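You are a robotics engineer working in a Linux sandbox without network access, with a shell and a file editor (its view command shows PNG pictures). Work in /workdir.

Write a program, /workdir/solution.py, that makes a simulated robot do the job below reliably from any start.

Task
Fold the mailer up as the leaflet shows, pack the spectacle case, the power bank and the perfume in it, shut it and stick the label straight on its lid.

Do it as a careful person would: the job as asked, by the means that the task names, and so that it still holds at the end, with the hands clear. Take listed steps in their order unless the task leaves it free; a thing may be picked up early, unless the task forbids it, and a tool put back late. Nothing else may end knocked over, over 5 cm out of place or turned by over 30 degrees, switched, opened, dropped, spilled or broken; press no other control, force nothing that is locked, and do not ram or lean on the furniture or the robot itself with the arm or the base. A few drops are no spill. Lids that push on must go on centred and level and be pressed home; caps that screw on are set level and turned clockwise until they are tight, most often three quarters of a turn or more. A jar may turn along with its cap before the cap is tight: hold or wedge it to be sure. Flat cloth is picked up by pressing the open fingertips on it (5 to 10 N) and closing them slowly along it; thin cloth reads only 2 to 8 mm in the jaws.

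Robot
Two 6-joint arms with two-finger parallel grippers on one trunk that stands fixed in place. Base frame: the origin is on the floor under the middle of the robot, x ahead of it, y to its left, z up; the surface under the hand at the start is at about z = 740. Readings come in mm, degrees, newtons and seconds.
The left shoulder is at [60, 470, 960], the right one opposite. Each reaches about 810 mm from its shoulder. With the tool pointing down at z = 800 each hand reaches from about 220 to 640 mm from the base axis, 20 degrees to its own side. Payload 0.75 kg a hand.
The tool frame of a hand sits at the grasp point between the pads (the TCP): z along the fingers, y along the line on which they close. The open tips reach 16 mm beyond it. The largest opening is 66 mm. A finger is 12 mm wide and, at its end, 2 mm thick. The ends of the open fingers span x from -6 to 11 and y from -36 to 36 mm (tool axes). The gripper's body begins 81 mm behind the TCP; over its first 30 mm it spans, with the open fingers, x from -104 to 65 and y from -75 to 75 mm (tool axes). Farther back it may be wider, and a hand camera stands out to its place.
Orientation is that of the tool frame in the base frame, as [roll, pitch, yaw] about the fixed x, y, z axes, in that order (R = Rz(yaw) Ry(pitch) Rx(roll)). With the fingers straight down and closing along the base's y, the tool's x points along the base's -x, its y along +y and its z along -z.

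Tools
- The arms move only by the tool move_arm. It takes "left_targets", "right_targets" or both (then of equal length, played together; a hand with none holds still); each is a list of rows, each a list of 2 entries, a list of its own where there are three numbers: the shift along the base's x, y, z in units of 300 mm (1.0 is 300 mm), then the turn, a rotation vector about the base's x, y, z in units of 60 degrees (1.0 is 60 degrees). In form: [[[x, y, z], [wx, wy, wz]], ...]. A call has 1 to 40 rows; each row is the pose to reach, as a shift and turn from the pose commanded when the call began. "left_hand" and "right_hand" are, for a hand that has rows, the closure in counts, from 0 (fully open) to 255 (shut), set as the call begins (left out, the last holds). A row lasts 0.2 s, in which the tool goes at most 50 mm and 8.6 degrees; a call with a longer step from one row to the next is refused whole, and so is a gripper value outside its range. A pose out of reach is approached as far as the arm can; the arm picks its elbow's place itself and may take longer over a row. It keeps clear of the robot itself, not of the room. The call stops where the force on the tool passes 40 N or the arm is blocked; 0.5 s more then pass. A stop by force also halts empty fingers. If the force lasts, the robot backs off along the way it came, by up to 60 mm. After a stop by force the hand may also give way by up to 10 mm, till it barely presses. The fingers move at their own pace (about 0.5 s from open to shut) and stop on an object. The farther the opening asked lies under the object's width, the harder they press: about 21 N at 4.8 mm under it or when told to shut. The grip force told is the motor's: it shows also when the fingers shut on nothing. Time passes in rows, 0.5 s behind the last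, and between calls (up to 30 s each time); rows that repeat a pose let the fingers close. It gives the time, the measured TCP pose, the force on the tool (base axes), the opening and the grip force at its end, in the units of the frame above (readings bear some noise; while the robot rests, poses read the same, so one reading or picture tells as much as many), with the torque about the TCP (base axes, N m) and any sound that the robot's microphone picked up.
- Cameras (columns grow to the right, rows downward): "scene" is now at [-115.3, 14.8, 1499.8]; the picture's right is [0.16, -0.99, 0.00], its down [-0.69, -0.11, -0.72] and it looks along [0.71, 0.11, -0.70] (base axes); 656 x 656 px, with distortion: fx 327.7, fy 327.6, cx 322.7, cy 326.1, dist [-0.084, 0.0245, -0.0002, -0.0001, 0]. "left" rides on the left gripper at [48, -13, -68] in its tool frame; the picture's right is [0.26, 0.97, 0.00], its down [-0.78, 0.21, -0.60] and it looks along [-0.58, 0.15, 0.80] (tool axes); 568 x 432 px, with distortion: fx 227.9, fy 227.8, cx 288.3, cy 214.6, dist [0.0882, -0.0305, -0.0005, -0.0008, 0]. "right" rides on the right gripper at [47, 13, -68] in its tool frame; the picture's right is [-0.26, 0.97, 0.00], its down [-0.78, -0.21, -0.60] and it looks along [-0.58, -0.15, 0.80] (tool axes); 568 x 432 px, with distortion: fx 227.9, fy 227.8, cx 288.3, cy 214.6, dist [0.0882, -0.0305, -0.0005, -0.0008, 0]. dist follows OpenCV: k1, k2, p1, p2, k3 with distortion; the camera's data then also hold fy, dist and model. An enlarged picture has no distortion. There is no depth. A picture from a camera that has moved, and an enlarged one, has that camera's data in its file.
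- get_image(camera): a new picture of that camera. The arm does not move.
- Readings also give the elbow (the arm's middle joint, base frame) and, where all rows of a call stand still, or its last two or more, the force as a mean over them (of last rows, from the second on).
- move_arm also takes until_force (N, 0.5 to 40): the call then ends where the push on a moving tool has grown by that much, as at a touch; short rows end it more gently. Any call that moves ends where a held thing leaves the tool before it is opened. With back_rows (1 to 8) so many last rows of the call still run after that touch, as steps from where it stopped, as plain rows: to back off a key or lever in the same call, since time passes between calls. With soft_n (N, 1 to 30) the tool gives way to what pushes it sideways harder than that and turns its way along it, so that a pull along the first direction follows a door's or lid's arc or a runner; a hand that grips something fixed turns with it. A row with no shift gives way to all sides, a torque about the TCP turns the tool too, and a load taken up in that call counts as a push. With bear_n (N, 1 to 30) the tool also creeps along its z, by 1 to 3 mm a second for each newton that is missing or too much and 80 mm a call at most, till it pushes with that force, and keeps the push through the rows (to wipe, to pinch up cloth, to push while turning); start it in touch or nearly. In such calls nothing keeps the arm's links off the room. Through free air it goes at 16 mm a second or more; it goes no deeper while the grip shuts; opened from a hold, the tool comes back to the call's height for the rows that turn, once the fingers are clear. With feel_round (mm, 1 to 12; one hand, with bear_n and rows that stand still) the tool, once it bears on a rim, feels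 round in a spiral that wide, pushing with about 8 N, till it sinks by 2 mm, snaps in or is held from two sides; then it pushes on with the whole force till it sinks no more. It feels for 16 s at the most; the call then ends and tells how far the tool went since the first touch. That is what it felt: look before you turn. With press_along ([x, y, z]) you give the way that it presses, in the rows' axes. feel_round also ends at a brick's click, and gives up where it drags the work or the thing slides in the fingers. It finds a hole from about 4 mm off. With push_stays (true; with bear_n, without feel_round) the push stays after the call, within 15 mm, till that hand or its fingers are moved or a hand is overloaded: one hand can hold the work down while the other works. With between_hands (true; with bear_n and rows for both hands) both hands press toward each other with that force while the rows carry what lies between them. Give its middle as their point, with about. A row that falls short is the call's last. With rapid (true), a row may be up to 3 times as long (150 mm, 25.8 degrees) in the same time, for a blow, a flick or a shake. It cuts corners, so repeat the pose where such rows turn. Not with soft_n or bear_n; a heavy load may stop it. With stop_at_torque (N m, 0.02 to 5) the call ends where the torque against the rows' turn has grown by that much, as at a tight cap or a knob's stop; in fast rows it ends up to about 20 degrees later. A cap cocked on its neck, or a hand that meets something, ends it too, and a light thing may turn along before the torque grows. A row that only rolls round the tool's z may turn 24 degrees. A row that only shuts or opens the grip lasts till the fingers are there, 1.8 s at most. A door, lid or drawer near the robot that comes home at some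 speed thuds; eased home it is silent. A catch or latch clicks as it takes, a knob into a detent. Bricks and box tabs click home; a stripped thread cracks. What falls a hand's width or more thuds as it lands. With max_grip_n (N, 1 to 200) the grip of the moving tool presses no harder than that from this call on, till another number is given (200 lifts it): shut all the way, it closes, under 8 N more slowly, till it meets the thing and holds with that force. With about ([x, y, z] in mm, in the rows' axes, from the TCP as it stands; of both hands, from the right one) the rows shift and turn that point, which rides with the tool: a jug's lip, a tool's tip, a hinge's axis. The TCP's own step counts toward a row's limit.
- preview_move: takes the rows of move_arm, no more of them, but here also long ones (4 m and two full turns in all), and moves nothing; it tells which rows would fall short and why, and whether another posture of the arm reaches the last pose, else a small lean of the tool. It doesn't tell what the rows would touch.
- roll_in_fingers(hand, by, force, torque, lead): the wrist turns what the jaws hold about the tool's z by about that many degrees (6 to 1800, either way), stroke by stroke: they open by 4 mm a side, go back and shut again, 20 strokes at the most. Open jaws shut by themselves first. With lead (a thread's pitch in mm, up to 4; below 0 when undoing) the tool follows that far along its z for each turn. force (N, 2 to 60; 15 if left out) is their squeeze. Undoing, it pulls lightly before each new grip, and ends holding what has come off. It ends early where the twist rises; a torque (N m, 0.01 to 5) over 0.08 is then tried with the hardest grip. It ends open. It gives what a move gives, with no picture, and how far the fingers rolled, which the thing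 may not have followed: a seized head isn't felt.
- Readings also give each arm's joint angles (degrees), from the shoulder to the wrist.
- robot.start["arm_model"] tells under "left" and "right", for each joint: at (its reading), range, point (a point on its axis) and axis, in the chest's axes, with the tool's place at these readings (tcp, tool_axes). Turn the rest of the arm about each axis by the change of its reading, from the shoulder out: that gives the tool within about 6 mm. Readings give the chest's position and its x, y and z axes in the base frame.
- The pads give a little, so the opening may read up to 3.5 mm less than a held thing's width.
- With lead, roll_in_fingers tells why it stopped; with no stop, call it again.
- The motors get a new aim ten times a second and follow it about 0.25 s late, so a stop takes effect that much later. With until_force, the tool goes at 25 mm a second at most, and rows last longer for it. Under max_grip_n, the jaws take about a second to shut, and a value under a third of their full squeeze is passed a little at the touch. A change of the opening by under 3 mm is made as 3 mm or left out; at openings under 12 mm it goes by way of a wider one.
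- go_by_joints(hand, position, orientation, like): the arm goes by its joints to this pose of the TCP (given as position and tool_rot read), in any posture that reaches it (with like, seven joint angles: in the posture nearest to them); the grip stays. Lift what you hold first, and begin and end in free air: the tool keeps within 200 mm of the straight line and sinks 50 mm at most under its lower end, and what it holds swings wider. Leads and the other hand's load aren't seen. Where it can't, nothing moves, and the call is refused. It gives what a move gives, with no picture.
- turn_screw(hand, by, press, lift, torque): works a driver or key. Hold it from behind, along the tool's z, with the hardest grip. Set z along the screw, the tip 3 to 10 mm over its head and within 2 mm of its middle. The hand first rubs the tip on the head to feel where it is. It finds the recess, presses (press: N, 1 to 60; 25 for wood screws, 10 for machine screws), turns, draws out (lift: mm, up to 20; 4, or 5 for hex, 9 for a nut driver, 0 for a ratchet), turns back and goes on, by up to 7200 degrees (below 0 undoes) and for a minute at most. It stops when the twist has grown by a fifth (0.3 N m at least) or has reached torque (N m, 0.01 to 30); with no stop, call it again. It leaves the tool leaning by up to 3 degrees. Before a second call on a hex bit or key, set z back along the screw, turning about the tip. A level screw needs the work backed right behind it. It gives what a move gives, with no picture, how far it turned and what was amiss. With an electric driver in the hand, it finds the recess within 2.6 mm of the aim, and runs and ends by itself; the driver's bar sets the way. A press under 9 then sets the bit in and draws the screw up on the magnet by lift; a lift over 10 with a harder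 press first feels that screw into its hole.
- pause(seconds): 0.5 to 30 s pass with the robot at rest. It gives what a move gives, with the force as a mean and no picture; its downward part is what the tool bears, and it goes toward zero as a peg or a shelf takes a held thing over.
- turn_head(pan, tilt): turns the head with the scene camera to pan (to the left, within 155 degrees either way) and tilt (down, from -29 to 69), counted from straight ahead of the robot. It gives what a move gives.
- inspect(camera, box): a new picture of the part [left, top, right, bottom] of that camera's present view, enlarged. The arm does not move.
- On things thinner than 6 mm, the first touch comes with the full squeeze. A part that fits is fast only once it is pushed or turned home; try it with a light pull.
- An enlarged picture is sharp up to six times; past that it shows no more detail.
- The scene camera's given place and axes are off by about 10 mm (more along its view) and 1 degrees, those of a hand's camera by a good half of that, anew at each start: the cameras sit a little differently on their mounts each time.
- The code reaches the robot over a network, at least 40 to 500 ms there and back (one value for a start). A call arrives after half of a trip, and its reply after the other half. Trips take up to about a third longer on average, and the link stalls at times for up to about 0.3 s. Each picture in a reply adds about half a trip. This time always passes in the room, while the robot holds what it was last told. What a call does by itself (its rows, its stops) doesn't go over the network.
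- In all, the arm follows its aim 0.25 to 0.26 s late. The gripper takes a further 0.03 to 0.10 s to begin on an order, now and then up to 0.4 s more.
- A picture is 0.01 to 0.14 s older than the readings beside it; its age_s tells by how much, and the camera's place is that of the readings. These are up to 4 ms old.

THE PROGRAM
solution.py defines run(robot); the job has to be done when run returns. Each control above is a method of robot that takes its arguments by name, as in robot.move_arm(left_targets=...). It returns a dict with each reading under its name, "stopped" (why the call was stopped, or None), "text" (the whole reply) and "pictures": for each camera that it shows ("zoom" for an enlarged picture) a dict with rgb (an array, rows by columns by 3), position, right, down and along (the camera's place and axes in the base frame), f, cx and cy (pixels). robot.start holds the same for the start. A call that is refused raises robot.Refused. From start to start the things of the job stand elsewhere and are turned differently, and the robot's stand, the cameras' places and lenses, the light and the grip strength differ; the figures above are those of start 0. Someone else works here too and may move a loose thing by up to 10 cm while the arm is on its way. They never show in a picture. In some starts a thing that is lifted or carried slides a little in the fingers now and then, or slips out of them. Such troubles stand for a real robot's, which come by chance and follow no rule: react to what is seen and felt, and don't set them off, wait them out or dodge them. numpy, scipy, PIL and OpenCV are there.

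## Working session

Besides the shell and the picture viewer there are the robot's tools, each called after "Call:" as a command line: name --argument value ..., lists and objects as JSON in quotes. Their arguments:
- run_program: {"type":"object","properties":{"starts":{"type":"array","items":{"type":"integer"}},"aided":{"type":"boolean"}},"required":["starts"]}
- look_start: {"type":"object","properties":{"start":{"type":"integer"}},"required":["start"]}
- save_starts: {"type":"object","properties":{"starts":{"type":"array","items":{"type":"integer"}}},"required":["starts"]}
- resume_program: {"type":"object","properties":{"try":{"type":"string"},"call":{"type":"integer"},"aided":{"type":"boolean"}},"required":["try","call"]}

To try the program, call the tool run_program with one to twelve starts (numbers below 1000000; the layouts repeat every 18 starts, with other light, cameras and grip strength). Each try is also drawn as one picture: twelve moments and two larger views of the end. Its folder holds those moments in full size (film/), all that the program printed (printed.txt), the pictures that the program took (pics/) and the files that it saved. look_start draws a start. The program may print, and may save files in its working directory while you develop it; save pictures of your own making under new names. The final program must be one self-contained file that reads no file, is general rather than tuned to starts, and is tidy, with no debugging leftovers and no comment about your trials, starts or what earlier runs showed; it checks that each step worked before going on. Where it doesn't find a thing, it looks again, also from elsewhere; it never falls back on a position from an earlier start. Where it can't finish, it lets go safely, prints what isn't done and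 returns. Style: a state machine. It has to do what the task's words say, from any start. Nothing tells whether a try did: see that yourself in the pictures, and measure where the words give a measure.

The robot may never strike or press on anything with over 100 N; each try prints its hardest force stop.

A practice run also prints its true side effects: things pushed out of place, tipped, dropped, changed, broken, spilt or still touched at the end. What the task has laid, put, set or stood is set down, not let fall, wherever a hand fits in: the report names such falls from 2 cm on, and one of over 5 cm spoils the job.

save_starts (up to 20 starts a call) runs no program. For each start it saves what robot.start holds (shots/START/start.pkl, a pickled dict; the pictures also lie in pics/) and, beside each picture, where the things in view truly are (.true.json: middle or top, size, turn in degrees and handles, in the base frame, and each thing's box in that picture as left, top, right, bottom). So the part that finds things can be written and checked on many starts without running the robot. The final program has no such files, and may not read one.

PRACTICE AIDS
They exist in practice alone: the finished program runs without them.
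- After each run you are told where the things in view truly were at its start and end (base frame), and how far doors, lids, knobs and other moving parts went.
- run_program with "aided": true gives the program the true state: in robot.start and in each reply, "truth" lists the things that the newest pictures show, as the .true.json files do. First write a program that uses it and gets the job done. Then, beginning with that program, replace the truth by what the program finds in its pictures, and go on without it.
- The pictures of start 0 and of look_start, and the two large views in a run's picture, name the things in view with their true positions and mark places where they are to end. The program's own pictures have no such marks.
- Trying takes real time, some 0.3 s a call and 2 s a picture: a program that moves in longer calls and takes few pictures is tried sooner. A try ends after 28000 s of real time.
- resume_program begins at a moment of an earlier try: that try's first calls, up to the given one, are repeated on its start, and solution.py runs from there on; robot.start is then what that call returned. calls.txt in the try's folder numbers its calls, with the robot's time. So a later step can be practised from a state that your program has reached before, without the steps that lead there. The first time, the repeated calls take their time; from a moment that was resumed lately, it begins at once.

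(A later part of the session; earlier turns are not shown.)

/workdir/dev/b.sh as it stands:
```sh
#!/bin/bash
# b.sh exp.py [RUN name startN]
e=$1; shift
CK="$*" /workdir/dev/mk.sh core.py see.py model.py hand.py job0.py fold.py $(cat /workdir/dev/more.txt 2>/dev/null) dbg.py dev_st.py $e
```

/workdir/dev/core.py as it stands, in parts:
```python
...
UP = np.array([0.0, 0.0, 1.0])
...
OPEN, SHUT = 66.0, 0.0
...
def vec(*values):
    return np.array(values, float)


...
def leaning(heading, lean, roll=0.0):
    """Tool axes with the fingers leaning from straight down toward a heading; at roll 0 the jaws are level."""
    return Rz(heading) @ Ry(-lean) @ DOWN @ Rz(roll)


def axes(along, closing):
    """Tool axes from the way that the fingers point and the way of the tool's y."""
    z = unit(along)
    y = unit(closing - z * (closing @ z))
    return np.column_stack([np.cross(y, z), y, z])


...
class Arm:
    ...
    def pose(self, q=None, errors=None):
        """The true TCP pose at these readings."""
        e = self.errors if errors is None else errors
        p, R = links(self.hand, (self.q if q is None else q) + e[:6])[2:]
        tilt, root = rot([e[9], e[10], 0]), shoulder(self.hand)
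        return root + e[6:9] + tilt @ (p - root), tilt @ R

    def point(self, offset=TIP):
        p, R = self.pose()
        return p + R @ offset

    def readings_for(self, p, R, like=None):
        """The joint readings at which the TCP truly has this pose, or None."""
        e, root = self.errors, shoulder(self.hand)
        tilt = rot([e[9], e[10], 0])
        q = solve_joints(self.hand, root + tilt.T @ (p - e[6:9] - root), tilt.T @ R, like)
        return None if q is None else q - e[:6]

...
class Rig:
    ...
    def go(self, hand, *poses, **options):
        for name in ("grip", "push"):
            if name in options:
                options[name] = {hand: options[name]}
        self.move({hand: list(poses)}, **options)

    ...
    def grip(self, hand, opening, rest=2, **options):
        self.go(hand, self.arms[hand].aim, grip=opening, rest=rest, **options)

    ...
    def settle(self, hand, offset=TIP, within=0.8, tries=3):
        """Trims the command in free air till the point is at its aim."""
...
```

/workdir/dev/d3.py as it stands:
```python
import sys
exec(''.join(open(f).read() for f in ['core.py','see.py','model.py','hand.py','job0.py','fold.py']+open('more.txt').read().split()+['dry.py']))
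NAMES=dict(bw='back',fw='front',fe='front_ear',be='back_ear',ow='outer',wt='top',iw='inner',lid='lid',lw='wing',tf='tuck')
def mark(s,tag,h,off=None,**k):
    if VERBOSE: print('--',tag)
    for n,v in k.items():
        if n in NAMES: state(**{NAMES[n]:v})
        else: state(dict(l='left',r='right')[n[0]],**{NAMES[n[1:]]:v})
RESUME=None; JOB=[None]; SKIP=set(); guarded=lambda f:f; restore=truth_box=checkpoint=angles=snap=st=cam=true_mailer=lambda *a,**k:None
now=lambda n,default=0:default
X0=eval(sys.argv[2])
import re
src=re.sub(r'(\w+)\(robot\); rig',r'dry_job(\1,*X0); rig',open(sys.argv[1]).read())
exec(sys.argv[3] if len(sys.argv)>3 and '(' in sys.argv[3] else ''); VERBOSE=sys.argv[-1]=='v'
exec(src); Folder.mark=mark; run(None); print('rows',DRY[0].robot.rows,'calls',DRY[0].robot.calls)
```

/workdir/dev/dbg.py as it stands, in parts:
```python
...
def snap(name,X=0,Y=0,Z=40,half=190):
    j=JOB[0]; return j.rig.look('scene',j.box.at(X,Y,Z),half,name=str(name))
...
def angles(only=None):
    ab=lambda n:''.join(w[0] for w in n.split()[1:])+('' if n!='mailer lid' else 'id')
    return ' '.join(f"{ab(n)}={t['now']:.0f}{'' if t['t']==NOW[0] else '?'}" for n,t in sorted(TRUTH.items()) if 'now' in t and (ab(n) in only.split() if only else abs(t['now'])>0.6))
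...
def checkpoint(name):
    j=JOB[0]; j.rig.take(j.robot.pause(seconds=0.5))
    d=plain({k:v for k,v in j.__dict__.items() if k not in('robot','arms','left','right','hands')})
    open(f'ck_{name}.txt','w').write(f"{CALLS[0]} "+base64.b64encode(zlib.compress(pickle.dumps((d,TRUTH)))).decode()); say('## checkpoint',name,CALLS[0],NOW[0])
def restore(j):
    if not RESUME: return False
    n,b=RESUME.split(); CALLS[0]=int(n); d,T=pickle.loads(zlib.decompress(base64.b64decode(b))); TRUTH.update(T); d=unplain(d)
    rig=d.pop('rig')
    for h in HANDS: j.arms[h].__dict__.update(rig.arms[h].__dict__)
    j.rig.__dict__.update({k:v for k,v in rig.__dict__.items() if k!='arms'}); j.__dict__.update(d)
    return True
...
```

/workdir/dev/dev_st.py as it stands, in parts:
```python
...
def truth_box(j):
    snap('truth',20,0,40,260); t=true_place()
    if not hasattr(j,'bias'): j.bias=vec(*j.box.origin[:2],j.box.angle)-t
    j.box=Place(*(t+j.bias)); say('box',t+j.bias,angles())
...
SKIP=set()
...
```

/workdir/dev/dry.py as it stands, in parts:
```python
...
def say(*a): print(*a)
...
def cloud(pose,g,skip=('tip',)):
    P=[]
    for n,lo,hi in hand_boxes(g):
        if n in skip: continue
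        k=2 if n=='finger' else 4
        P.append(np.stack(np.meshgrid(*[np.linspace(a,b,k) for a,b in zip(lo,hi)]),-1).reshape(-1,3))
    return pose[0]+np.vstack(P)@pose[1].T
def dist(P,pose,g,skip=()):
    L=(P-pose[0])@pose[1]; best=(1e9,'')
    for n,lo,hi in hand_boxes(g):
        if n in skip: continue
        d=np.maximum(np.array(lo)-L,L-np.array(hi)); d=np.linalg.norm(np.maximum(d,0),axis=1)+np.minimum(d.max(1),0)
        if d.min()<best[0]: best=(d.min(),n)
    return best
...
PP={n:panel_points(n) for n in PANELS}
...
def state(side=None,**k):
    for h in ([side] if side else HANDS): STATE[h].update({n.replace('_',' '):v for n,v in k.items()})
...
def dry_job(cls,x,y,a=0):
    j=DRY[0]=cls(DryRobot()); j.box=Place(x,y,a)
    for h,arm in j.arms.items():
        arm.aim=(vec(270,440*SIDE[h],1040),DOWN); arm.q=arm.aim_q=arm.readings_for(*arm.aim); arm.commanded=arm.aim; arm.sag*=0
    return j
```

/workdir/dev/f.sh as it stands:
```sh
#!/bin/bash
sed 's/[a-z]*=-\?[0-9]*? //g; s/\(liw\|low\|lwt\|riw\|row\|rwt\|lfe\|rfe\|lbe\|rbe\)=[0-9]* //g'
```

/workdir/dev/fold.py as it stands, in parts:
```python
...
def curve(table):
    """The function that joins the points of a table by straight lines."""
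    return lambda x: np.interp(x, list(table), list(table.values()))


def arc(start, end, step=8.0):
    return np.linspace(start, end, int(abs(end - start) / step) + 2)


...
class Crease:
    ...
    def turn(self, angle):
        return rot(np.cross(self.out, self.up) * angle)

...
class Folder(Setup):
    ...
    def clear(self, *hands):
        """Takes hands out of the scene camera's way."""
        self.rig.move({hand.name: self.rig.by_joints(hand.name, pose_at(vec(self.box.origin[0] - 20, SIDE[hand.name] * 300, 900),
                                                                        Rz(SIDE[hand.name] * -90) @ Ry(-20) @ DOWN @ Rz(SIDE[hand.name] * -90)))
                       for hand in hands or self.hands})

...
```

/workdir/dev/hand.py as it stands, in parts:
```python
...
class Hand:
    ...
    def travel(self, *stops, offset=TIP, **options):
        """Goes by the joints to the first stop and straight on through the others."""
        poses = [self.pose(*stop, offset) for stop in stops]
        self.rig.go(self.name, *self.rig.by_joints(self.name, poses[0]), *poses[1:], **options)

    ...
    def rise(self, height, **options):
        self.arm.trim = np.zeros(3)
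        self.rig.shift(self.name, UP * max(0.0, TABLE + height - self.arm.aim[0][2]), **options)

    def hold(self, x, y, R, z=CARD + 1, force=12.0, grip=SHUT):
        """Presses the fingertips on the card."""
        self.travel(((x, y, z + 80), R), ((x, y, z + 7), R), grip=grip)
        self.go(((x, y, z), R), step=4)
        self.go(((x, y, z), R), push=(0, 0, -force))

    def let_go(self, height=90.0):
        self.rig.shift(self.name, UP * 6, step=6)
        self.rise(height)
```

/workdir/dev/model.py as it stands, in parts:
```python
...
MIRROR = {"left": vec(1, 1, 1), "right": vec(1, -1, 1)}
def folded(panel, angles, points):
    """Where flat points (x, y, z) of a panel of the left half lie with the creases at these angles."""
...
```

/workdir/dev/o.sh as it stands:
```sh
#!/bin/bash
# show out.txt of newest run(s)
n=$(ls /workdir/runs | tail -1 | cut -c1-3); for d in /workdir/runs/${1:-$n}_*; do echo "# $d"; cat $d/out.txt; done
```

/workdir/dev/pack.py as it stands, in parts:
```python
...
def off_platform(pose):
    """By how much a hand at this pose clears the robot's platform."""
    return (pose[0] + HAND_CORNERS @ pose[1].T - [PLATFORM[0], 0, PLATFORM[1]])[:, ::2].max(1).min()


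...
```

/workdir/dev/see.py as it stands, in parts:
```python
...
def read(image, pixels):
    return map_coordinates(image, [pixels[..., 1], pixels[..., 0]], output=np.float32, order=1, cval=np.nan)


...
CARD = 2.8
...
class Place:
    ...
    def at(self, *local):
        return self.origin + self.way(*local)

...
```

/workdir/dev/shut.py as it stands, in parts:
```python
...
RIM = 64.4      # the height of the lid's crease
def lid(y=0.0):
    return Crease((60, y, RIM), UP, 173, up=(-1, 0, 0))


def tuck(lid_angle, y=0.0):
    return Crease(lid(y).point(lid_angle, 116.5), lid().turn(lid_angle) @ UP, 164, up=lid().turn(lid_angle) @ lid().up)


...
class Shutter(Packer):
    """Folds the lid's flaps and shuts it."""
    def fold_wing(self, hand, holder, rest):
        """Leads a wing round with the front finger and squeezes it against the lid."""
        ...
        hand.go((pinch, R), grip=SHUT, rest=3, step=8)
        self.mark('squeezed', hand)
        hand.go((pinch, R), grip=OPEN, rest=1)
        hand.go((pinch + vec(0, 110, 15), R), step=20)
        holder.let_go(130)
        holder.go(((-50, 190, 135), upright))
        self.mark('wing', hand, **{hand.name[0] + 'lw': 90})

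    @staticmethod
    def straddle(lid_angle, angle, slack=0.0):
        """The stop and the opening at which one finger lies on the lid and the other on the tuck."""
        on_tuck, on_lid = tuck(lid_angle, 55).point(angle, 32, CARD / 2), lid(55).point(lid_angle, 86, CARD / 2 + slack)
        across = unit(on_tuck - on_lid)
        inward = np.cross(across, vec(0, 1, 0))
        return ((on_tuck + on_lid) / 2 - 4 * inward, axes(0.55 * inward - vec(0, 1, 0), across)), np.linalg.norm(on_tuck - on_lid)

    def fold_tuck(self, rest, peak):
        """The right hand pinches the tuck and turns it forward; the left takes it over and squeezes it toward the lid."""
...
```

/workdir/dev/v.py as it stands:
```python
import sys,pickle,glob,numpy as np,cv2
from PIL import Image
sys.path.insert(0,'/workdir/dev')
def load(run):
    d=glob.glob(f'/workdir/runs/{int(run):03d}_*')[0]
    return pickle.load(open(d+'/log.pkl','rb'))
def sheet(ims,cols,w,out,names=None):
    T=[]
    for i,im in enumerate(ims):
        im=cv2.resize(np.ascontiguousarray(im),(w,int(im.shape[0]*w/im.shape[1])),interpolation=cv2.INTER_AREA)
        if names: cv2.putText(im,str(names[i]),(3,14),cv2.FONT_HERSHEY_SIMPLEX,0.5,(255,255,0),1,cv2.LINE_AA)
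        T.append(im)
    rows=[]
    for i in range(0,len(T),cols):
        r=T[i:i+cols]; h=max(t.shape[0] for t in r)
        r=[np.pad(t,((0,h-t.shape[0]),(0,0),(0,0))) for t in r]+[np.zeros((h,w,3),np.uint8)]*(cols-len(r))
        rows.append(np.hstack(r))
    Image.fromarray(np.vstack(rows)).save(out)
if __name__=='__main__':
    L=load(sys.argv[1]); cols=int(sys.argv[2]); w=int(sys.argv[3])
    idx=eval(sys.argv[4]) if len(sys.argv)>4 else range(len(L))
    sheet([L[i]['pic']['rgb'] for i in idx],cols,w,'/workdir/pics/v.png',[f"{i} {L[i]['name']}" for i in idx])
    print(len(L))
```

```bash
cd /workdir/dev; ./o.sh 059 | ./f.sh; ./o.sh 058 | ./f.sh;  ./o.sh 057 | ./f.sh | tail -30; ls ../start0/pics ../pics | head -60
```

```text
# /workdir/runs/059_start5
pinched r [ 53.7  66.1 207.3] F [-1.8  2.   1.5] g 2.0 bw=89 fw=89 llw=93 lid=2 rlw=92 [376.   8.  -2.] t 0
rolled r [ 19.6  66.8 176.6] F [-2.3 -0.8  4.6] g 2.0 bw=90 fw=89 llw=93 lid=16 rlw=92 tf=71 [398.   7.   0.] t 0
astride l [ 44.1  66.6 173. ] F [ 4.1 -1.9 -1.9] g 66.0 llw=93 lid=16 rlw=92 tf=72 [398.   7.   0.] t 0
taken l [ 38.5  56.4 168.8] F [-1.1  0.4  1.5] g 51.0 llw=93 lid=16 rlw=92 tf=72 [398.   7.   0.] t 0
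alone l [ 36.9  56.3 166.3] F [0.2 0.6 4.2] g 51.5 llw=93 lid=17 rlw=92 tf=60 [398.   7.   0.] t 0
folding l [ 36.6  56.1 166.2] F [ 1.3 -0.1  3.8] g 44.5 llw=93 lid=18 rlw=92 tf=68 [398.   7.   0.] t 0
folding l [ 37.2  55.4 164.9] F [2.  1.2 5.5] g 37.6 llw=93 lid=18 rlw=92 tf=80 [400.   6.  -1.] t 0
   STOP 505 stopped in row 3 (left hand): the held thing left the tool; the commanded pose is now the measured one
   TEXT 505 stopped in row 3 (left hand): the held thing left the tool; the commanded pose is now the measured one
folding l [ 42.2  54.9 169.5] F [0.4 0.5 3.8] g 29.1 llw=93 lid=17 rlw=92 tf=86 [400.   6.  -1.] t 0
## checkpoint m 508 731.2
lowering l [ 17.   54.9 160.7] F [ 2.6 -1.9  0.6] g 32.1 fw=90 llw=93 lid=31 rlw=92 tf=69 [400.   6.  -1.] t 0
lowering l [-23.2  54.5 126.4] F [-0.2 -0.1  3.9] g 32.1 llw=93 lid=53 rlw=92 tf=68 [400.   6.  -1.] t 0
lowering l [-30.   54.7 112.8] F [-1.3 -0.   3.9] g 32.1 llw=93 lid=60 rlw=92 tf=68 [400.   6.  -1.] t 0
lowering l [-34.6  54.8 104.6] F [ 0.1 -1.5  2.3] g 35.4 llw=93 lid=64 rlw=92 tf=66 [400.   6.  -1.] t 0
lowering l [-37.6  55.5  97.3] F [ 0.3 -1.   2.9] g 35.2 llw=93 rlw=92 tf=63 [400.   6.  -1.] t 0
down l [-24.6  49.9 105.8] F [ 0.3  0.  -0.3] g 66.0 fw=90 llw=93 lid=69 rlw=92 tf=48 [400.   6.  -1.] t 0
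down l [-28.1  53.4  91.9] F [0.5 0.6 3. ] g 66.0 fw=90 llw=93 rlw=92 tf=48 [400.   6.  -1.] t 0
down l [-31.   53.3  80.7] F [ 0.  -0.2  3. ] g 66.0 fw=90 llw=93 rlw=92 tf=48 [400.   6.  -1.] t 0
down l [-32.8  53.   73.8] F [-0.3 -1.1  2.7] g 66.0 fw=90 llw=93 rlw=92 tf=47 [400.   6.  -1.] t 0
down l [-33.5  53.2  71.5] F [ 0.1 -0.8 11.2] g 66.0 fw=90 llw=93 rlw=92 tf=32 [400.   6.  -1.] t 0
shut l [-63.7  48.7 128.5] F [ 0.1  0.3 -2.7] g 66.0 fw=90 llw=93 lid=56 rlw=92 tf=37 [400.   6.  -1.] t 0
llw=93 rlw=92 tf=39?
## checkpoint n 539 767.9
real 175 robot 767.9 calls 539
# /workdir/runs/058_start5
pinched l [ 53.2  65.5 207.7] F [-2.1  1.6  1.2] g 2.0 bw=89 fw=90 llw=93 lid=4 rlw=92 [377.   9.  -2.] t 0
rolled l [ 19.6  65.7 177.7] F [-0.1  2.7  1.1] g 2.0 bw=89 fw=90 llw=93 lid=8 rlw=92 tf=87 [377.   9.  -2.] t 0
creased l [ 31.4 125.7 193.7] F [ 3.2 -1.8 -2.7] g 16.0 bw=89 fw=90 llw=93 lid=4 rlw=92 tf=44 [377.   9.  -2.] t 0
## checkpoint m 497 724.6
astride l [ 51.5  68.7 180.2] F [ 1.3 -1.1 -2.2] g 65.6 bw=89 fw=90 llw=93 lid=4 rlw=92 tf=44 [377.   9.  -2.] t 0
folding l [ 39.8  58.7 171.9] F [ 4.9 -1.8 -2.1] g 55.8 bw=90 fw=90 llw=93 lid=10 rlw=92 tf=44 [377.   9.  -2.] t 0
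folding l [ 38.5  59.1 166.7] F [ 5.7 -1.5 -1.2] g 51.9 bw=91 fw=90 llw=93 lid=15 rlw=92 tf=45 [377.   9.  -2.] t 0
folding l [ 37.8  61.1 160.5] F [ 5.8 -1.9  1.1] g 46.1 bw=91 fw=90 llw=93 lid=20 rlw=92 tf=45 [377.   9.  -2.] t 0
folding l [ 39.3  60.5 160.2] F [3.3 1.2 3.1] g 37.4 bw=91 fw=90 llw=93 lid=21 rlw=92 tf=44 [377.   9.  -2.] t 0
folding l [ 44.5  62.2 152.8] F [ 6.1 -1.3  0. ] g 25.2 bw=91 fw=90 llw=93 lid=21 rlw=92 tf=44 [377.   9.  -2.] t 0
folding l [ 47.3  61.6 153.9] F [ 4.7 -1.6 -1. ] g 21.9 bw=91 fw=90 llw=93 lid=19 rlw=92 tf=44 [378.   9.  -2.] t 0
lowering l [ 21.9  60.9 148.4] F [ 5.5 -1.2 -0.8] g 29.6 fw=90 llw=93 lid=32 rlw=92 tf=44 [373.  10.   1.] t 0
lowering l [-18.1  58.4 114.1] F [0.2 1.  4. ] g 29.8 fw=90 llw=93 lid=67 rlw=92 tf=44 [373.  10.   1.] t 0
lowering l [-25.3  58.5 101.7] F [ 2.1 -0.9  3.1] g 32.3 fw=90 llw=93 lid=76 rlw=92 tf=44 [373.  10.   1.] t 0
lowering l [-29.5  58.5  94.4] F [ 1.7 -0.2  2.4] g 32.5 llw=93 lid=81 rlw=92 tf=44 [373.  10.   1.] t 0
lowering l [-33.4  58.6  87.8] F [1.2 1.1 4.6] g 35.0 fw=90 llw=93 lid=86 rlw=92 tf=41 [373.  10.   1.] t 0
down l [-27.7  52.7  92.2] F [ 0.2  0.1 -2.4] g 66.0 fw=91 llw=93 lid=70 rlw=92 tf=40 [368.  12.   4.] t 0
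down l [-30.9  54.8  78.4] F [ 0.2 -0.2  1.9] g 66.0 fw=91 llw=93 lid=81 rlw=92 tf=42 [368.  12.   4.] t 0
down l [-31.5  54.5  70.6] F [-0.1 -1.2  6.1] g 66.0 fw=91 llw=93 lid=87 rlw=92 tf=41 [368.  12.   4.] t 0
down l [-31.1  52.3  69.9] F [-0.3  2.  12.8] g 66.0 fw=91 llw=93 lid=87 rlw=92 tf=36 [368.  12.   4.] t 0
down l [-30.6  50.8  69.5] F [-0.   0.4 19.1] g 66.0 fw=91 llw=93 lid=87 rlw=92 tf=33 [368.  12.   4.] t 0
shut l [-65.2  50.3 120.3] F [-0.1  1.1 -1.6] g 66.0 fw=91 llw=93 lid=59 rlw=92 tf=37 [368.  12.   4.] t 0
llw=93 lid=53 rlw=92 tf=38
## checkpoint n 542 768.0
real 195 robot 768.0 calls 542
squeezed l [ 57.8  58.3 119.9] F [ 4.4 -0.5  0.6] g 6.0 bw=89 fw=89 llw=172 lid=2 [376.   8.  -2.] t 0
wing l [ 54.2 164.9 133.2] F [ 3.3 -1.6 -3.1] g 66.0 llw=93 lid=5 [376.   8.  -2.] t 0
held l [-12.1  22.3  51.4] F [ 2.1 -2.  10.6] g 0.0 bw=89 fw=89 llw=93 lid=5 [376.   8.  -2.] t 0
behind r [ 87.5 124.4 119.5] F [ 2.2 -1.2 -2.2] g 66.0 bw=89 fw=89 llw=93 lid=5 [376.   8.  -2.] t 0
led r [ 37.7 126.3 114.8] F [ 5.4 -1.4 -2.3] g 65.5 bw=91 fw=89 llw=93 lid=12 rlw=18 [376.   8.  -2.] t 0
led r [ 22.1 116.  111.6] F [-1.6  4.5  1.6] g 65.6 bw=91 fw=89 llw=93 lid=11 rlw=40 [376.   8.  -2.] t 0
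led r [ 13.   91.6 114.6] F [-2.8  3.6  2.2] g 66.0 bw=91 fw=89 llw=93 lid=9 rlw=86 [376.   8.  -2.] t 0
led r [ 30.   64.9 119.8] F [-4.2  4.2  0.7] g 66.0 bw=89 fw=89 llw=93 lid=2 rlw=136 [376.   8.  -2.] t 0
squeezed r [ 58.2  60.  120.5] F [ 3.8  1.6 -0.4] g 5.6 bw=88 fw=89 llw=93 rlw=172 [376.   8.  -2.] t 0
wing r [ 51.7 167.1 134.1] F [ 2.8 -1.1 -1.7] g 66.0 llw=93 lid=3 rlw=92 [376.   8.  -2.] t 0
box [379.2  14.   -0.9] llw=93 lid=3 rlw=92 rwt=80
## checkpoint l 483 697.5
held r [-10.5  97.8  66.3] F [-5.3  4.9 20.4] g 0.0 bw=89 fw=89 llw=93 lid=3 rlw=92 [376.   8.  -2.] t 0
pinched l [ 54.2  63.5 204. ] F [-2.8  1.2  1.9] g 2.0 bw=89 fw=90 llw=93 lid=3 rlw=92 [376.   8.  -2.] t 0
tucking l [ 23.2  63.9 188.4] F [-0.1  0.4  0.4] g 2.0 bw=89 fw=90 llw=93 lid=8 rlw=92 tf=60 [377.   8.  -2.] t 0
tucking l [  0.1  62.9 155. ] F [ 1.4  2.  -0.3] g 3.4 fw=90 llw=125 lid=28 rlw=92 tf=94 [386.   7.  -6.] t 0
tucking l [-42.7  63.1 106.9] F [0.9 0.  1.1] g 4.4 fw=90 llw=126 lid=60 rlw=92 tf=95 [384.  10.  -4.] t 3
tucking l [-43.8  64.7  99. ] F [-0.9  2.5  2.9] g 4.9 fw=90 llw=128 lid=62 rlw=92 tf=97 [383.  10.  -4.] t 2
tucking l [-43.4  67.4  90.5] F [-0.8  6.7  7.4] g 5.4 fw=91 llw=132 lid=64 rlw=92 tf=98 [384.  10.  -4.] t 0
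tucking l [-47.   67.6  82.6] F [-3.7  9.4  6.9] g 3.1 fw=91 llw=140 lid=68 rlw=92 tf=96 [383.  10.  -3.] t 0
free r [ -4.2  96.  147. ] F [-0.2 -0.3 -2. ] g 0.0 fw=91 llw=140 lid=68 rlw=92 tf=96 [384.   6.  -3.] t 3
left r [-31.9   8.8  95.7] F [ 1.3 -2.2  3.4] g 0.0 fw=91 llw=149 lid=74 rlw=92 tf=55 [383.   6.  -3.] t 0
down r [-35.    9.7  83.5] F [ 0.7 -1.3  4.1] g 0.0 fw=91 llw=158 lid=81 rlw=92 tf=55 [382.   6.  -3.] t 0
down r [-36.2  10.2  73.1] F [ 1.2 -0.3 11.6] g 0.0 fw=91 llw=164 lid=87 rlw=92 tf=43 [382.   6.  -3.] t 0
down r [-36.3  10.2  72.3] F [-1.7  5.1 19.1] g 0.0 fw=91 llw=165 lid=87 rlw=92 tf=37 [382.   6.  -3.] t 0
down r [-36.2  10.3  72. ] F [-1.9  5.8 26.2] g 0.0 fw=91 llw=165 lid=87 rlw=92 tf=32 [382.   6.  -3.] t 0
shut r [-35.8   8.9 111. ] F [ 1.2 -1.  -2.6] g 0.0 fw=91 llw=138 lid=66 rlw=92 tf=44 [382.   6.  -3.] t 0
llw=96 lid=53 rlw=92 tf=44
## checkpoint n 528 757.7
real 288 robot 757.7 calls 528
../pics:
all0.png
all1.png
all2.png
lay.png
leaf.png
oth.png
v.png
v2.png

../start0/pics:
000_left.json
000_left.png
000_right.json
000_right.png
000_scene.json
000_scene.png
```

View /workdir/pics/leaf.png

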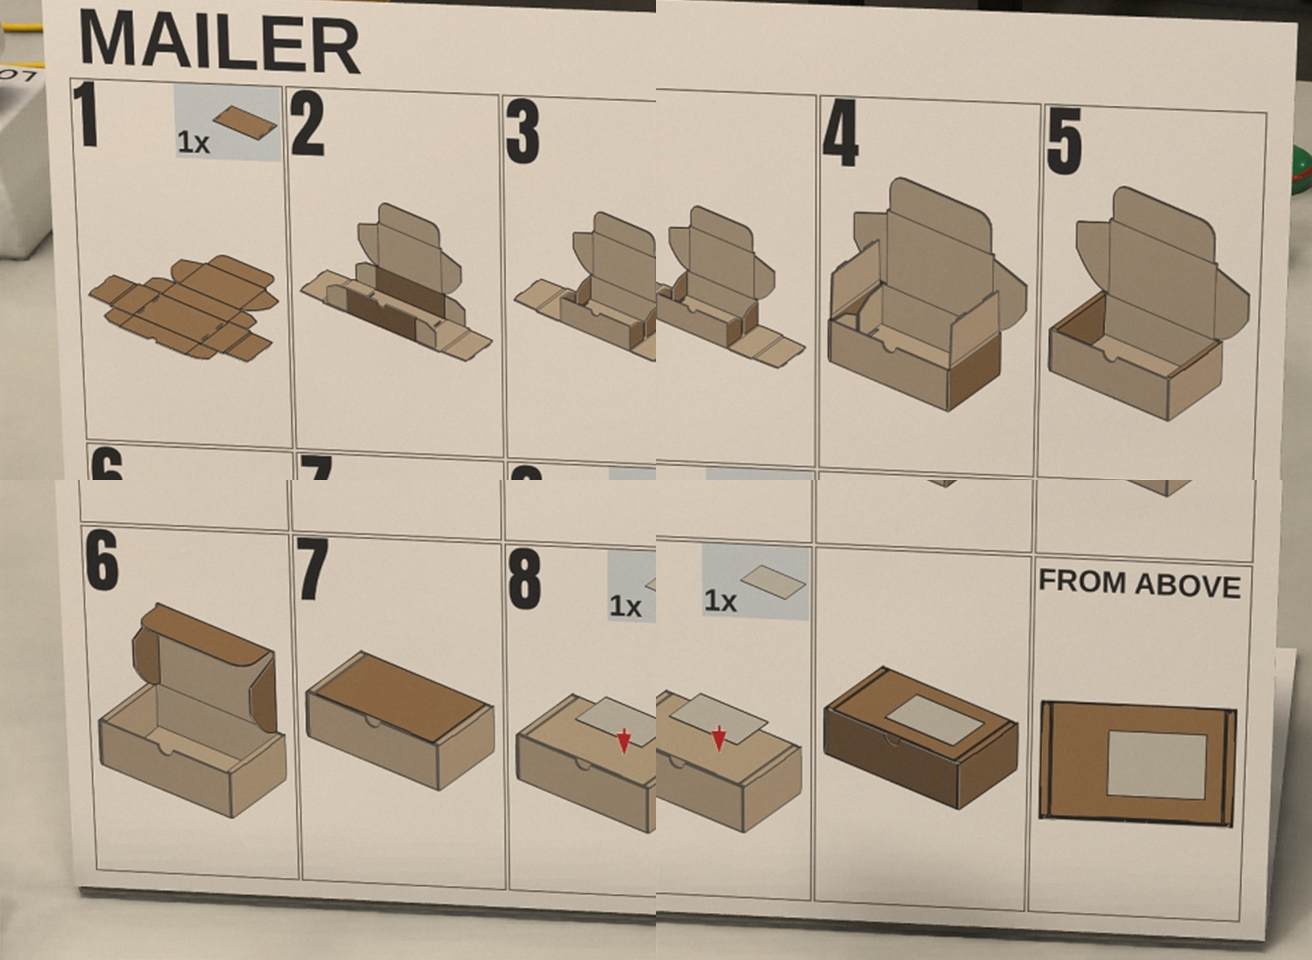

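```bash
cd /workdir/dev; python3 v.py 058 4 400 "[0,1,2,3,5,8,10,13]"; python3 -c "
import json
t=json.load(open('/workdir/shots/5/pics/000_scene.true.json')) if False else None
" ; ls ../shots/5 ../shots/5/pics; python3 - <<'E'
import json,glob
f=glob.glob('/workdir/shots/5/**/*scene*.true.json',recursive=True)[0]
for x in json.load(open(f)) if isinstance(json.load(open(f)),list) else json.load(open(f)).values(): print(x)
E
```

```text
22
../shots/5:
pics
start.pkl

../shots/5/pics:
000_left.json
000_left.png
000_left.true.json
000_right.json
000_right.png
000_right.true.json
000_scene.json
000_scene.png
000_scene.true.json
0.0
[{'name': 'mailer', 'centre': [298.0, 5.0, 741.0], 'size': [196.0, 118.0, 3.0], 'yaw': -68.0, 'tilt': 0, 'foot_top_z': [740.0, 743.0], 'box': [291, 333, 382, 391]}, {'name': 'spectacle case', 'centre': [339.0, 521.0, 753.0], 'size': [135.0, 48.0, 26.0], 'yaw': 92.0, 'tilt': 0, 'foot_top_z': [740.0, 766.0], 'box': [110, 326, 165, 345]}, {'name': 'mailer inside', 'top': [302.0, 6.0, 743.0], 'size': [152.0, 91.0], 'yaw': -68.0}, {'name': 'power bank', 'centre': [429.0, 335.0, 750.0], 'size': [85.0, 50.0, 20.0], 'yaw': 102.0, 'tilt': 0, 'foot_top_z': [740.0, 760.0], 'box': [199, 302, 232, 323]}, {'name': 'perfume', 'centre': [271.0, 335.0, 753.0], 'size': [75.0, 34.0, 26.0], 'yaw': -89.0, 'tilt': 0, 'foot_top_z': [740.0, 766.0], 'box': [181, 353, 217, 372]}, {'name': 'label', 'centre': [349.0, -355.0, 815.0], 'size': [100.0, 66.0, 0.0], 'yaw': -51.0, 'tilt': 0, 'foot_top_z': [815.0, 816.0], 'box': [465, 317, 513, 357]}, {'name': 'mailer right outer wall', 'centre': [346.0, -116.0, 741.0], 'moves': 'turns', 'axis': [-0.93, -0.37, 0.0], 'pivot': [335.0, -86.0, 741.0], 'now': -0.0, 'shut_open': [90.0, 0.0], 'box': [363, 327, 406, 372]}, {'name': 'mailer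 back wall', 'centre': [383.0, 38.0, 741.0], 'moves': 'turns', 'axis': [0.37, -0.93, 0.0], 'pivot': [353.0, 27.0, 741.0], 'now': -0.0, 'shut_open': [90.0, 0.0], 'box': [285, 315, 363, 354]}, {'name': 'mailer right back ear', 'centre': [426.0, -75.0, 741.0], 'handles': [[430.0, -95.0, 741.0]], 'moves': 'turns', 'axis': [-0.93, -0.37, 0.0], 'pivot': [418.0, -50.0, 741.0], 'now': 0.0, 'shut_open': [90.0, 0.0], 'box': [355, 314, 380, 333]}, {'name': 'mailer right wall top', 'centre': [359.0, -148.0, 741.0], 'moves': 'turns', 'axis': [-0.93, -0.37, 0.0], 'pivot': [358.0, -145.0, 741.0], 'now': 0.0, 'shut_open': [90.0, 0.0], 'box': [386, 328, 408, 364]}, {'name': 'mailer front wall', 'centre': [214.0, -28.0, 741.0], 'moves': 'turns', 'axis': [-0.37, 0.93, 0.0], 'pivot': [243.0, -17.0, 741.0], 'now': 0.0, 'shut_open': [90.0, 0.0], 'box': [318, 372, 393, 395]}, {'name': 'mailer right front ear', 'centre': [260.0, -141.0, 741.0], 'handles': [[272.0, -158.0, 741.0]], 'moves': 'turns', 'axis': [-0.93, -0.37, 0.0], 'pivot': [249.0, -117.0, 741.0], 'now': -0.0, 'shut_open': [90.0, 0.0], 'box': [382, 368, 410, 394]}, {'name': 'mailer right inner wall', 'centre': [372.0, -180.0, 741.0], 'handles': [[380.0, -202.0, 741.0]], 'moves': 'turns', 'axis': [-0.93, -0.37, 0.0], 'pivot': [360.0, -151.0, 741.0], 'now': 0.0, 'shut_open': [90.0, 0.0], 'box': [388, 323, 429, 363]}, {'name': 'mailer right lid wing', 'centre': [506.0, -31.0, 741.0], 'handles': [[526.0, -48.0, 741.0]], 'moves': 'turns', 'axis': [-0.93, -0.37, 0.0], 'pivot': [496.0, -10.0, 741.0], 'now': 0.0, 'shut_open': [90.0, 0.0], 'box': [338, 288, 363, 315]}, {'name': 'mailer lid', 'centre': [465.0, 71.0, 741.0], 'moves': 'turns', 'axis': [0.37, -0.93, 0.0], 'pivot': [412.0, 50.0, 741.0], 'now': -0.0, 'shut_open': [90.0, 0.0], 'box':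 [277, 286, 351, 332]}, {'name': 'mailer left back ear', 'centre': [336.0, 151.0, 741.0], 'handles': [[325.0, 168.0, 741.0]], 'moves': 'turns', 'axis': [0.93, 0.37, 0.0], 'pivot': [348.0, 127.0, 741.0], 'now': 0.0, 'shut_open': [90.0, 0.0], 'box': [267, 334, 292, 358]}]
```

View /workdir/pics/v.png

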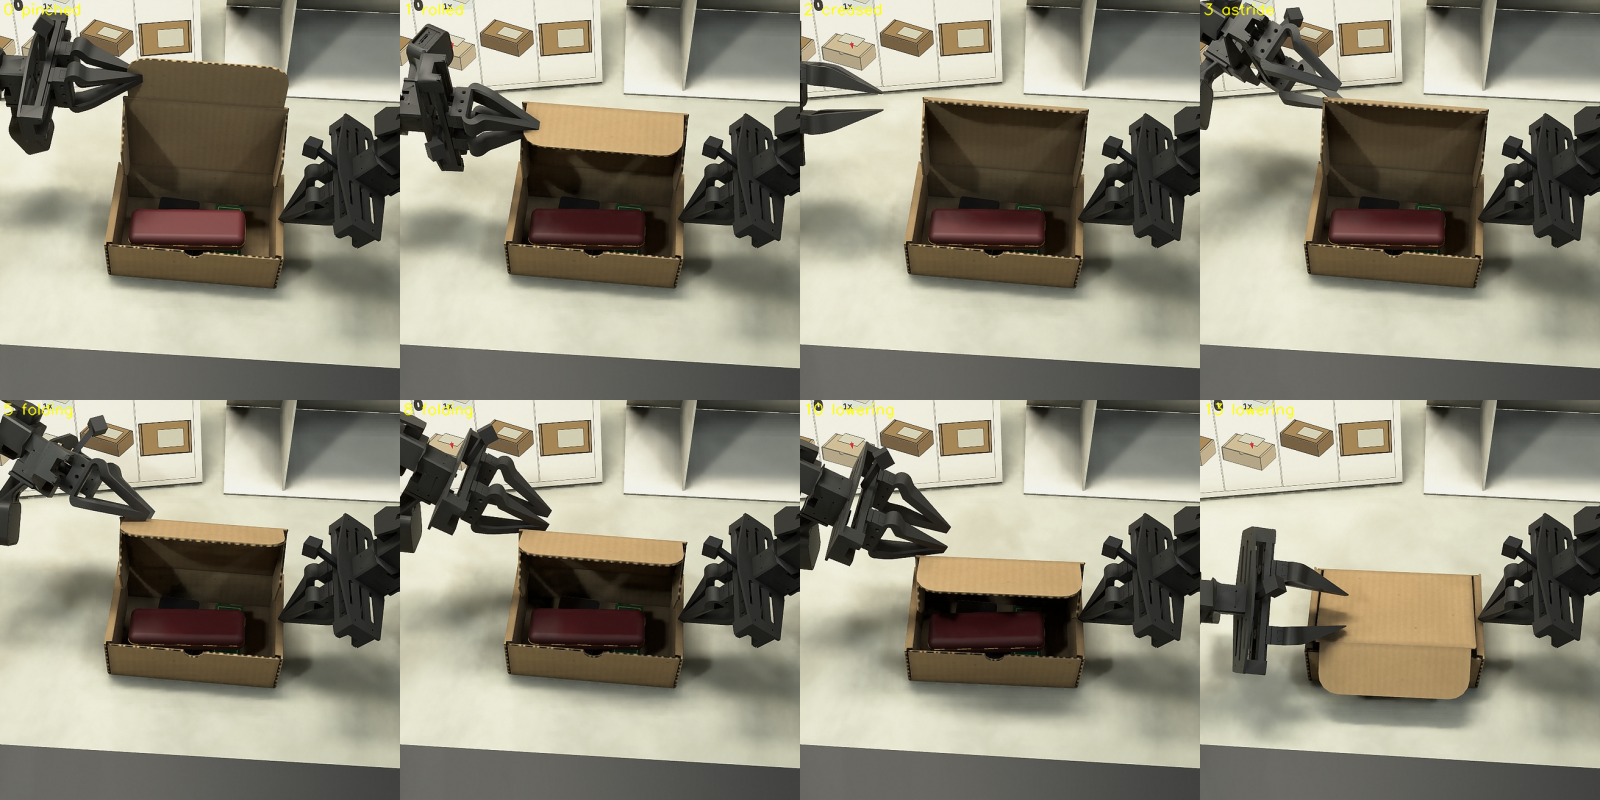

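```bash
cd /workdir/dev; cp shut.py shut_v2.py; python3 - <<'E'
s=open('shut.py').read()
i=s.index("    @staticmethod\n    def straddle")
s=s[:i]+'''    def hold_roll(self, hand):
        hand.hold(-5, 95, leaning(-90, 35, 180), z=RIM + 2, force=9)

    def crease_tuck(self, hand, rest):
        """Pinches the tuck from the side and turns it forward."""
        def pinch(t, out=0.0):
            crease = tuck(rest + t / 40, 66)
            R = crease.turn(1.05 * t) @ axes(vec(0, -1, 0), crease.up)
            return crease.point(t, 27) - R[:, 2] * out, R

        hand.travel(pinch(0, 90), pinch(0), grip=50)
        hand.settle()
        self.rig.grip(hand.name, SHUT)
        hand.go(*map(pinch, arc(0, 92)), step=14, rest=1)
        self.mark('rolled', hand)
        hand.go(*map(pinch, arc(92, 48, 15)), step=14)
        hand.go(pinch(48), grip=16, rest=1)
        hand.go(pinch(48, 70))

    def steer_tuck(self, hand, rest, bent):
        """Presses a fingertip on the tuck, swings the lid down by it and leads its edge in behind the front wall."""
        radius, corner = 40, vec(-5, 0, 16)
        heading, lean = curve({50: -95, 90: -85, 130: -62, 170: -40}), curve({50: 35, 90: 40, 170: 58})

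        def stop(lid_angle, angle, off=0.0):
            crease, along = tuck(lid_angle, -40), leaning(heading(lid_angle + angle), lean(lid_angle + angle))[:, 2]
            return crease.point(angle, radius, CARD / 2 + off), axes(along, np.cross(crease.turn(angle) @ crease.up, along))

        def force(lid_angle, angle):
            crease, t = tuck(lid_angle), np.radians(angle)
            on_lid, on_tuck = min(50 + 3 * (lid_angle - rest), 160), min(30 + 3 * (angle - bent), 215)
            normal = on_tuck / radius
            outward = np.clip((on_lid - on_tuck) / 116.5 / np.sin(t) - normal / np.tan(t), -0.5 * normal, 0.5 * normal)
            return crease.turn(angle) @ (crease.up * normal + crease.out * outward)

        hand.travel(stop(rest, bent, 60), stop(rest, bent, 8), offset=corner, grip=SHUT)
        hand.settle(corner)
        self.mark('above', hand, corner)
        for leg in ([(rest, bent), (20, bent), (35, bent + 2)], [(45, bent + 6), (52, 60)], [(54, 70), (54, 80)], [(54, 90), (53, 100)],
                    [(53, 108), (53, 115)], [(58, 115), (63, 113)], [(68, 110)], [(71, 106)]):
            hand.go(*[stop(*at) for at in leg], offset=corner, step=7, rest=1, push=[force(*at) for at in leg], braced=0.7)
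            self.mark(f'steer{leg[-1]}', hand, corner)
        hand.go(stop(70, 104, 14), offset=corner, step=5, braced=0.7)
        self.mark('left', hand, corner)
        hand.rise(170)

    def press_lid(self, hand):
        R = leaning(-90, 30)
        hand.travel((lid(10).point(60, 95, 30), R), grip=SHUT)
        for angle, force in ((73, 2), (80, 3), (86, 4), (90, 6), (91, 14)):
            hand.go((lid(10).point(angle, 98, CARD / 2 + 2), R), step=6, push=-force * UP, rest=1)
            self.mark('down', hand)
        hand.let_go(130)
        self.mark('shut', hand)
'''
open('shut.py','w').write(s)
E
cat > e30.py <<'E'
def dry(*a,**k):
    if 'state' in globals(): state(*a,**k)
@guarded
def run(robot):
    j=JOB[0]=Shutter(robot); rig=j.rig; L,R=j.hands; restore(j); j.stage=getattr(j,'stage2',0); SKIP.clear()
    def ck(n): j.stage+=1; j.stage2=j.stage; checkpoint(n)
    if j.stage==0: j.fold_wing(L,R,4); dry('left',wing=90); j.clear(R); j.fold_wing(R,L,now('lid',4)); dry('right',wing=90); j.clear(); truth_box(j); ck('l')
    if j.stage==1: j.hold_roll(R); j.crease_tuck(L,now('lid',4)); dry(tuck=44); ck('m')
    if j.stage==2: j.steer_tuck(L,now('lid',4),44); dry(lid=70,tuck=100); j.press_lid(L); R.let_go(130); dry(lid=90,tuck=90); j.clear(); snap('shut',0,0,60,150); say(angles()); ck('n')
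E
sed -i "s/def mark(s,tag,h,off=None,\*\*k):/def mark(s,tag,h,off=None,**k):\n    if tag.startswith('steer'): a,b=eval(tag[5:]); state(lid=a,tuck=b)/" d3.py
python3 d3.py e30.py 380,15,0 "state(back=89,front=90,lid=3,front_ear=90,back_ear=90,outer=90,top=90,inner=90)" v | sed -n '/crease_tuck/,$p'; ./b.sh e30.py 058 m start5
```

```text
crease_tuck:1352 l n=24 [ 50.  66. 208.] [ 25.  34. 106. 110.  74.  33.] 
crease_tuck:1354 l n=1 [ 50.  66. 208.] [ 25.  34. 106. 110.  74.  33.] 
crease_tuck:1355 l n=25 [ 20.  66. 176.] [ 27.  35. 112. 113.  76. -74.] 
-- rolled
crease_tuck:1357 l n=10 [ 28.  66. 197.] [ 26.  33. 111. 112.  75. -23.] 
crease_tuck:1358 l n=1 [ 28.  66. 197.] [ 26.  33. 111. 112.  75. -23.] 
crease_tuck:1359 l n=2 [ 28. 136. 197.] [ 17.  30. 117. 104.  81. -24.] 
resume 058_start5 call 497Traceback (most recent call last):
  File "/workdir/dev/d3.py", line 16, in <module>
    exec(src); Folder.mark=mark; run(None); print('rows',DRY[0].robot.rows,'calls',DRY[0].robot.calls)
                                 ~~~^^^^^^
  File "<string>", line 9, in run
  File "<string>", line 1377, in steer_tuck
  File "<string>", line 680, in travel
  File "<string>", line 334, in go
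  File "<string>", line 1443, in dry_move
  File "<string>", line 285, in move
  File "<string>", line 1440, in dry_rows
  File "<string>", line 277, in rows_for
  File "<string>", line 189, in row_after
Trouble: the left hand does not reach
```

```bash
cd /workdir/dev; cat > t25.py <<'E'
import sys
exec(''.join(open(f).read() for f in ['core.py','see.py','model.py','hand.py','job0.py','fold.py']+open('more.txt').read().split()+['dry.py']))
j=dry_job(Shutter,380,15,0); L=j.left
for (l,t),hl in (((4,44),[(-95,35),(-90,25),(-80,20)]),((45,50),[(-85,40),(-70,35)]),((54,80),[(-62,45),(-50,42)]),((53,115),[(-40,58),(-35,52),(-30,50)]),((71,106),[(-40,58),(-35,55),(-25,50)])):
  c=tuck(l,-40); n=c.turn(t)@c.up
  for h,le in hl:
    for roll in (0,-90,180,90,-45,-135):
        R=leaning(h,le,roll); pose=L.pose(c.point(t,40,1.4),R); q=L.arm.readings_for(*pose)
        if q is None: continue
        nl=R.T@n; pyramid=nl[2]-0.39*(abs(nl[0])+abs(nl[1]))
        P=cloud(pose,0); W=j.box.at(np.vstack([folded(p,dict(back=90,lid=l,tuck=t),PP[p])*m for p in('lid','tuck') for m in MIRROR.values()]))
        print((l,t),h,le,roll,q,'pyr %.2f'%pyramid,'plat %.0f'%off_platform(pose),'card %.0f'%dist(W,pose,0,('tip','finger'))[0])
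E
python3 t25.py | awk '{print}' | head -90
```

```text
(4, 44) -95 35 0 [ 46.  34.  66.  30.  59. -59.] pyr 0.23 plat 163 card 15
(4, 44) -95 35 -90 [46. 34. 66. 30. 59. 31.] pyr 0.23 plat 162 card 20
(4, 44) -95 35 180 [ 46.  34.  66.  30.  59. 121.] pyr 0.23 plat 163 card 31
(4, 44) -95 35 90 [  46.   34.   66.   30.   59. -149.] pyr 0.23 plat 181 card 20
(4, 44) -95 35 -45 [ 46.  34.  66.  30.  59. -14.] pyr 0.27 plat 164 card 17
(4, 44) -95 35 -135 [46. 34. 66. 30. 59. 76.] pyr 0.27 plat 161 card 21
(4, 44) -90 25 0 [ 50.  38.  56.  17.  68. -44.] pyr 0.29 plat 160 card 31
(4, 44) -90 25 -90 [50. 38. 56. 17. 68. 46.] pyr 0.29 plat 171 card 35
(4, 44) -90 25 180 [ 50.  38.  56.  17.  68. 136.] pyr 0.29 plat 160 card 47
(4, 44) -90 25 90 [  50.   38.   56.   17.   68. -134.] pyr 0.29 plat 186 card 35
(4, 44) -90 25 -45 [50. 38. 56. 17. 68.  1.] pyr 0.30 plat 169 card 35
(4, 44) -90 25 -135 [50. 38. 56. 17. 68. 91.] pyr 0.30 plat 163 card 38
(4, 44) -80 20 0 [ 52.  39.  51.  10.  72. -30.] pyr 0.26 plat 164 card 39
(4, 44) -80 20 -90 [52. 39. 51. 10. 72. 60.] pyr 0.26 plat 169 card 44
(4, 44) -80 20 180 [ 52.  39.  51.  10.  72. 150.] pyr 0.26 plat 164 card 56
(4, 44) -80 20 90 [  52.   39.   51.   10.   72. -120.] pyr 0.26 plat 169 card 44
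(4, 44) -80 20 -45 [52. 39. 51. 10. 72. 15.] pyr 0.30 plat 174 card 46
(4, 44) -80 20 -135 [ 52.  39.  51.  10.  72. 105.] pyr 0.30 plat 167 card 51
(45, 50) -85 40 0 [ 55.  24.  97.  42.  28. -62.] pyr 0.49 plat 79 card 16
(45, 50) -85 40 -90 [55. 24. 97. 42. 28. 28.] pyr 0.49 plat 91 card 15
(45, 50) -85 40 180 [ 55.  24.  97.  42.  28. 118.] pyr 0.49 plat 79 card 24
(45, 50) -85 40 90 [  55.   24.   97.   42.   28. -152.] pyr 0.49 plat 91 card 15
(45, 50) -85 40 -45 [ 55.  24.  97.  42.  28. -17.] pyr 0.42 plat 89 card 14
(45, 50) -85 40 -135 [55. 24. 97. 42. 28. 73.] pyr 0.42 plat 86 card 21
(45, 50) -70 35 0 [ 60.  24.  96.  13.  26. -19.] pyr 0.59 plat 79 card 27
(45, 50) -70 35 -90 [60. 24. 96. 13. 26. 71.] pyr 0.59 plat 74 card 28
(45, 50) -70 35 180 [ 60.  24.  96.  13.  26. 161.] pyr 0.59 plat 72 card 39
(45, 50) -70 35 90 [  60.   24.   96.   13.   26. -109.] pyr 0.59 plat 74 card 28
(45, 50) -70 35 -45 [60. 24. 96. 13. 26. 26.] pyr 0.53 plat 76 card 27
(45, 50) -70 35 -135 [ 60.  24.  96.  13.  26. 116.] pyr 0.53 plat 73 card 38
(54, 80) -62 45 0 [ 63.  26. 107. -18.   2.  18.] pyr 0.39 plat 46 card 9
(54, 80) -62 45 -90 [ 63.  26. 107. -18.   2. 108.] pyr 0.39 plat 41 card 21
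(54, 80) -62 45 180 [  63.   26.  107.  -18.    2. -162.] pyr 0.39 plat 43 card 9
(54, 80) -62 45 90 [ 63.  26. 107. -18.   2. -72.] pyr 0.39 plat 41 card 11
(54, 80) -62 45 -45 [ 63.  26. 107. -18.   2.  63.] pyr 0.40 plat 44 card 9
(54, 80) -62 45 -135 [ 63.  26. 107. -18.   2. 153.] pyr 0.40 plat 40 card 13
(54, 80) -50 42 0 [ 67.  27. 103. -52.  14.  64.] pyr 0.57 plat 42 card 26
(54, 80) -50 42 -90 [ 67.  27. 103. -52.  14. 154.] pyr 0.57 plat 33 card 32
(54, 80) -50 42 180 [  67.   27.  103.  -52.   14. -116.] pyr 0.57 plat 22 card 26
(54, 80) -50 42 90 [ 67.  27. 103. -52.  14. -26.] pyr 0.57 plat 33 card 26
(54, 80) -50 42 -45 [ 67.  27. 103. -52.  14. 109.] pyr 0.54 plat 43 card 25
(54, 80) -50 42 -135 [  67.   27.  103.  -52.   14. -161.] pyr 0.54 plat 36 card 34
(53, 115) -40 58 0 [  70.   32.  108. -118.   29.  139.] pyr 0.41 plat 34 card 16
(53, 115) -40 58 -90 [  70.   32.  108. -118.   29. -131.] pyr 0.41 plat 23 card 17
(53, 115) -40 58 180 [  70.   32.  108. -118.   29.  -41.] pyr 0.41 plat -1 card 16
(53, 115) -40 58 90 [  70.   32.  108. -118.   29.   49.] pyr 0.41 plat 23 card 15
(53, 115) -40 58 -45 [  70.   32.  108. -118.   29. -176.] pyr 0.40 plat 37 card 21
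(53, 115) -40 58 -135 [  70.   32.  108. -118.   29.  -86.] pyr 0.40 plat 25 card 26
(53, 115) -35 52 0 [ 71.  32. 103. -93.  28. 117.] pyr 0.41 plat 37 card 24
(53, 115) -35 52 -90 [  71.   32.  103.  -93.   28. -153.] pyr 0.41 plat 18 card 26
(53, 115) -35 52 180 [ 71.  32. 103. -93.  28. -63.] pyr 0.41 plat 11 card 24
(53, 115) -35 52 90 [ 71.  32. 103. -93.  28.  27.] pyr 0.41 plat 18 card 22
(53, 115) -35 52 -45 [ 71.  32. 103. -93.  28. 162.] pyr 0.45 plat 40 card 31
(53, 115) -35 52 -135 [  71.   32.  103.  -93.   28. -108.] pyr 0.45 plat 19 card 33
(53, 115) -30 50 0 [ 72.  33. 100. -81.  31. 109.] pyr 0.44 plat 40 card 31
(53, 115) -30 50 -90 [  72.   33.  100.  -81.   31. -161.] pyr 0.44 plat 18 card 35
(53, 115) -30 50 180 [ 72.  33. 100. -81.  31. -71.] pyr 0.44 plat 17 card 31
(53, 115) -30 50 90 [ 72.  33. 100. -81.  31.  19.] pyr 0.44 plat 18 card 27
(53, 115) -30 50 -45 [ 72.  33. 100. -81.  31. 154.] pyr 0.51 plat 39 card 40
(53, 115) -30 50 -135 [  72.   33.  100.  -81.   31. -116.] pyr 0.51 plat 16 card 37
(71, 106) -40 58 0 [  72.   37.  109. -124.   32.  146.] pyr 0.29 plat 1 card 10
(71, 106) -40 58 -90 [  72.   37.  109. -124.   32. -124.] pyr 0.29 plat 12 card 13
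(71, 106) -40 58 180 [  72.   37.  109. -124.   32.  -34.] pyr 0.29 plat -12 card 10
(71, 106) -40 58 90 [  72.   37.  109. -124.   32.   56.] pyr 0.29 plat 2 card 9
(71, 106) -40 58 -45 [  72.   37.  109. -124.   32. -169.] pyr 0.32 plat 15 card 18
(71, 106) -40 58 -135 [  72.   37.  109. -124.   32.  -79.] pyr 0.32 plat 5 card 21
(71, 106) -35 55 0 [  73.   37.  105. -108.   32.  135.] pyr 0.31 plat 7 card 18
(71, 106) -35 55 -90 [  73.   37.  105. -108.   32. -135.] pyr 0.31 plat 6 card 20
(71, 106) -35 55 180 [  73.   37.  105. -108.   32.  -45.] pyr 0.31 plat -20 card 18
(71, 106) -35 55 90 [  73.   37.  105. -108.   32.   45.] pyr 0.31 plat 5 card 16
(71, 106) -35 55 -45 [  73.   37.  105. -108.   32.  180.] pyr 0.38 plat 18 card 28
(71, 106) -35 55 -135 [  73.   37.  105. -108.   32.  -90.] pyr 0.38 plat 8 card 27
(71, 106) -25 50 0 [ 75.  38.  98. -82.  36. 117.] pyr 0.35 plat 17 card 33
(71, 106) -25 50 -90 [  75.   38.   98.  -82.   36. -153.] pyr 0.35 plat 0 card 38
(71, 106) -25 50 180 [ 75.  38.  98. -82.  36. -63.] pyr 0.35 plat -16 card 33
(71, 106) -25 50 90 [ 75.  38.  98. -82.  36.  27.] pyr 0.35 plat 0 card 28
(71, 106) -25 50 -45 [ 75.  38.  98. -82.  36. 162.] pyr 0.43 plat 25 card 44
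(71, 106) -25 50 -135 [  75.   38.   98.  -82.   36. -108.] pyr 0.43 plat 1 card 37
```

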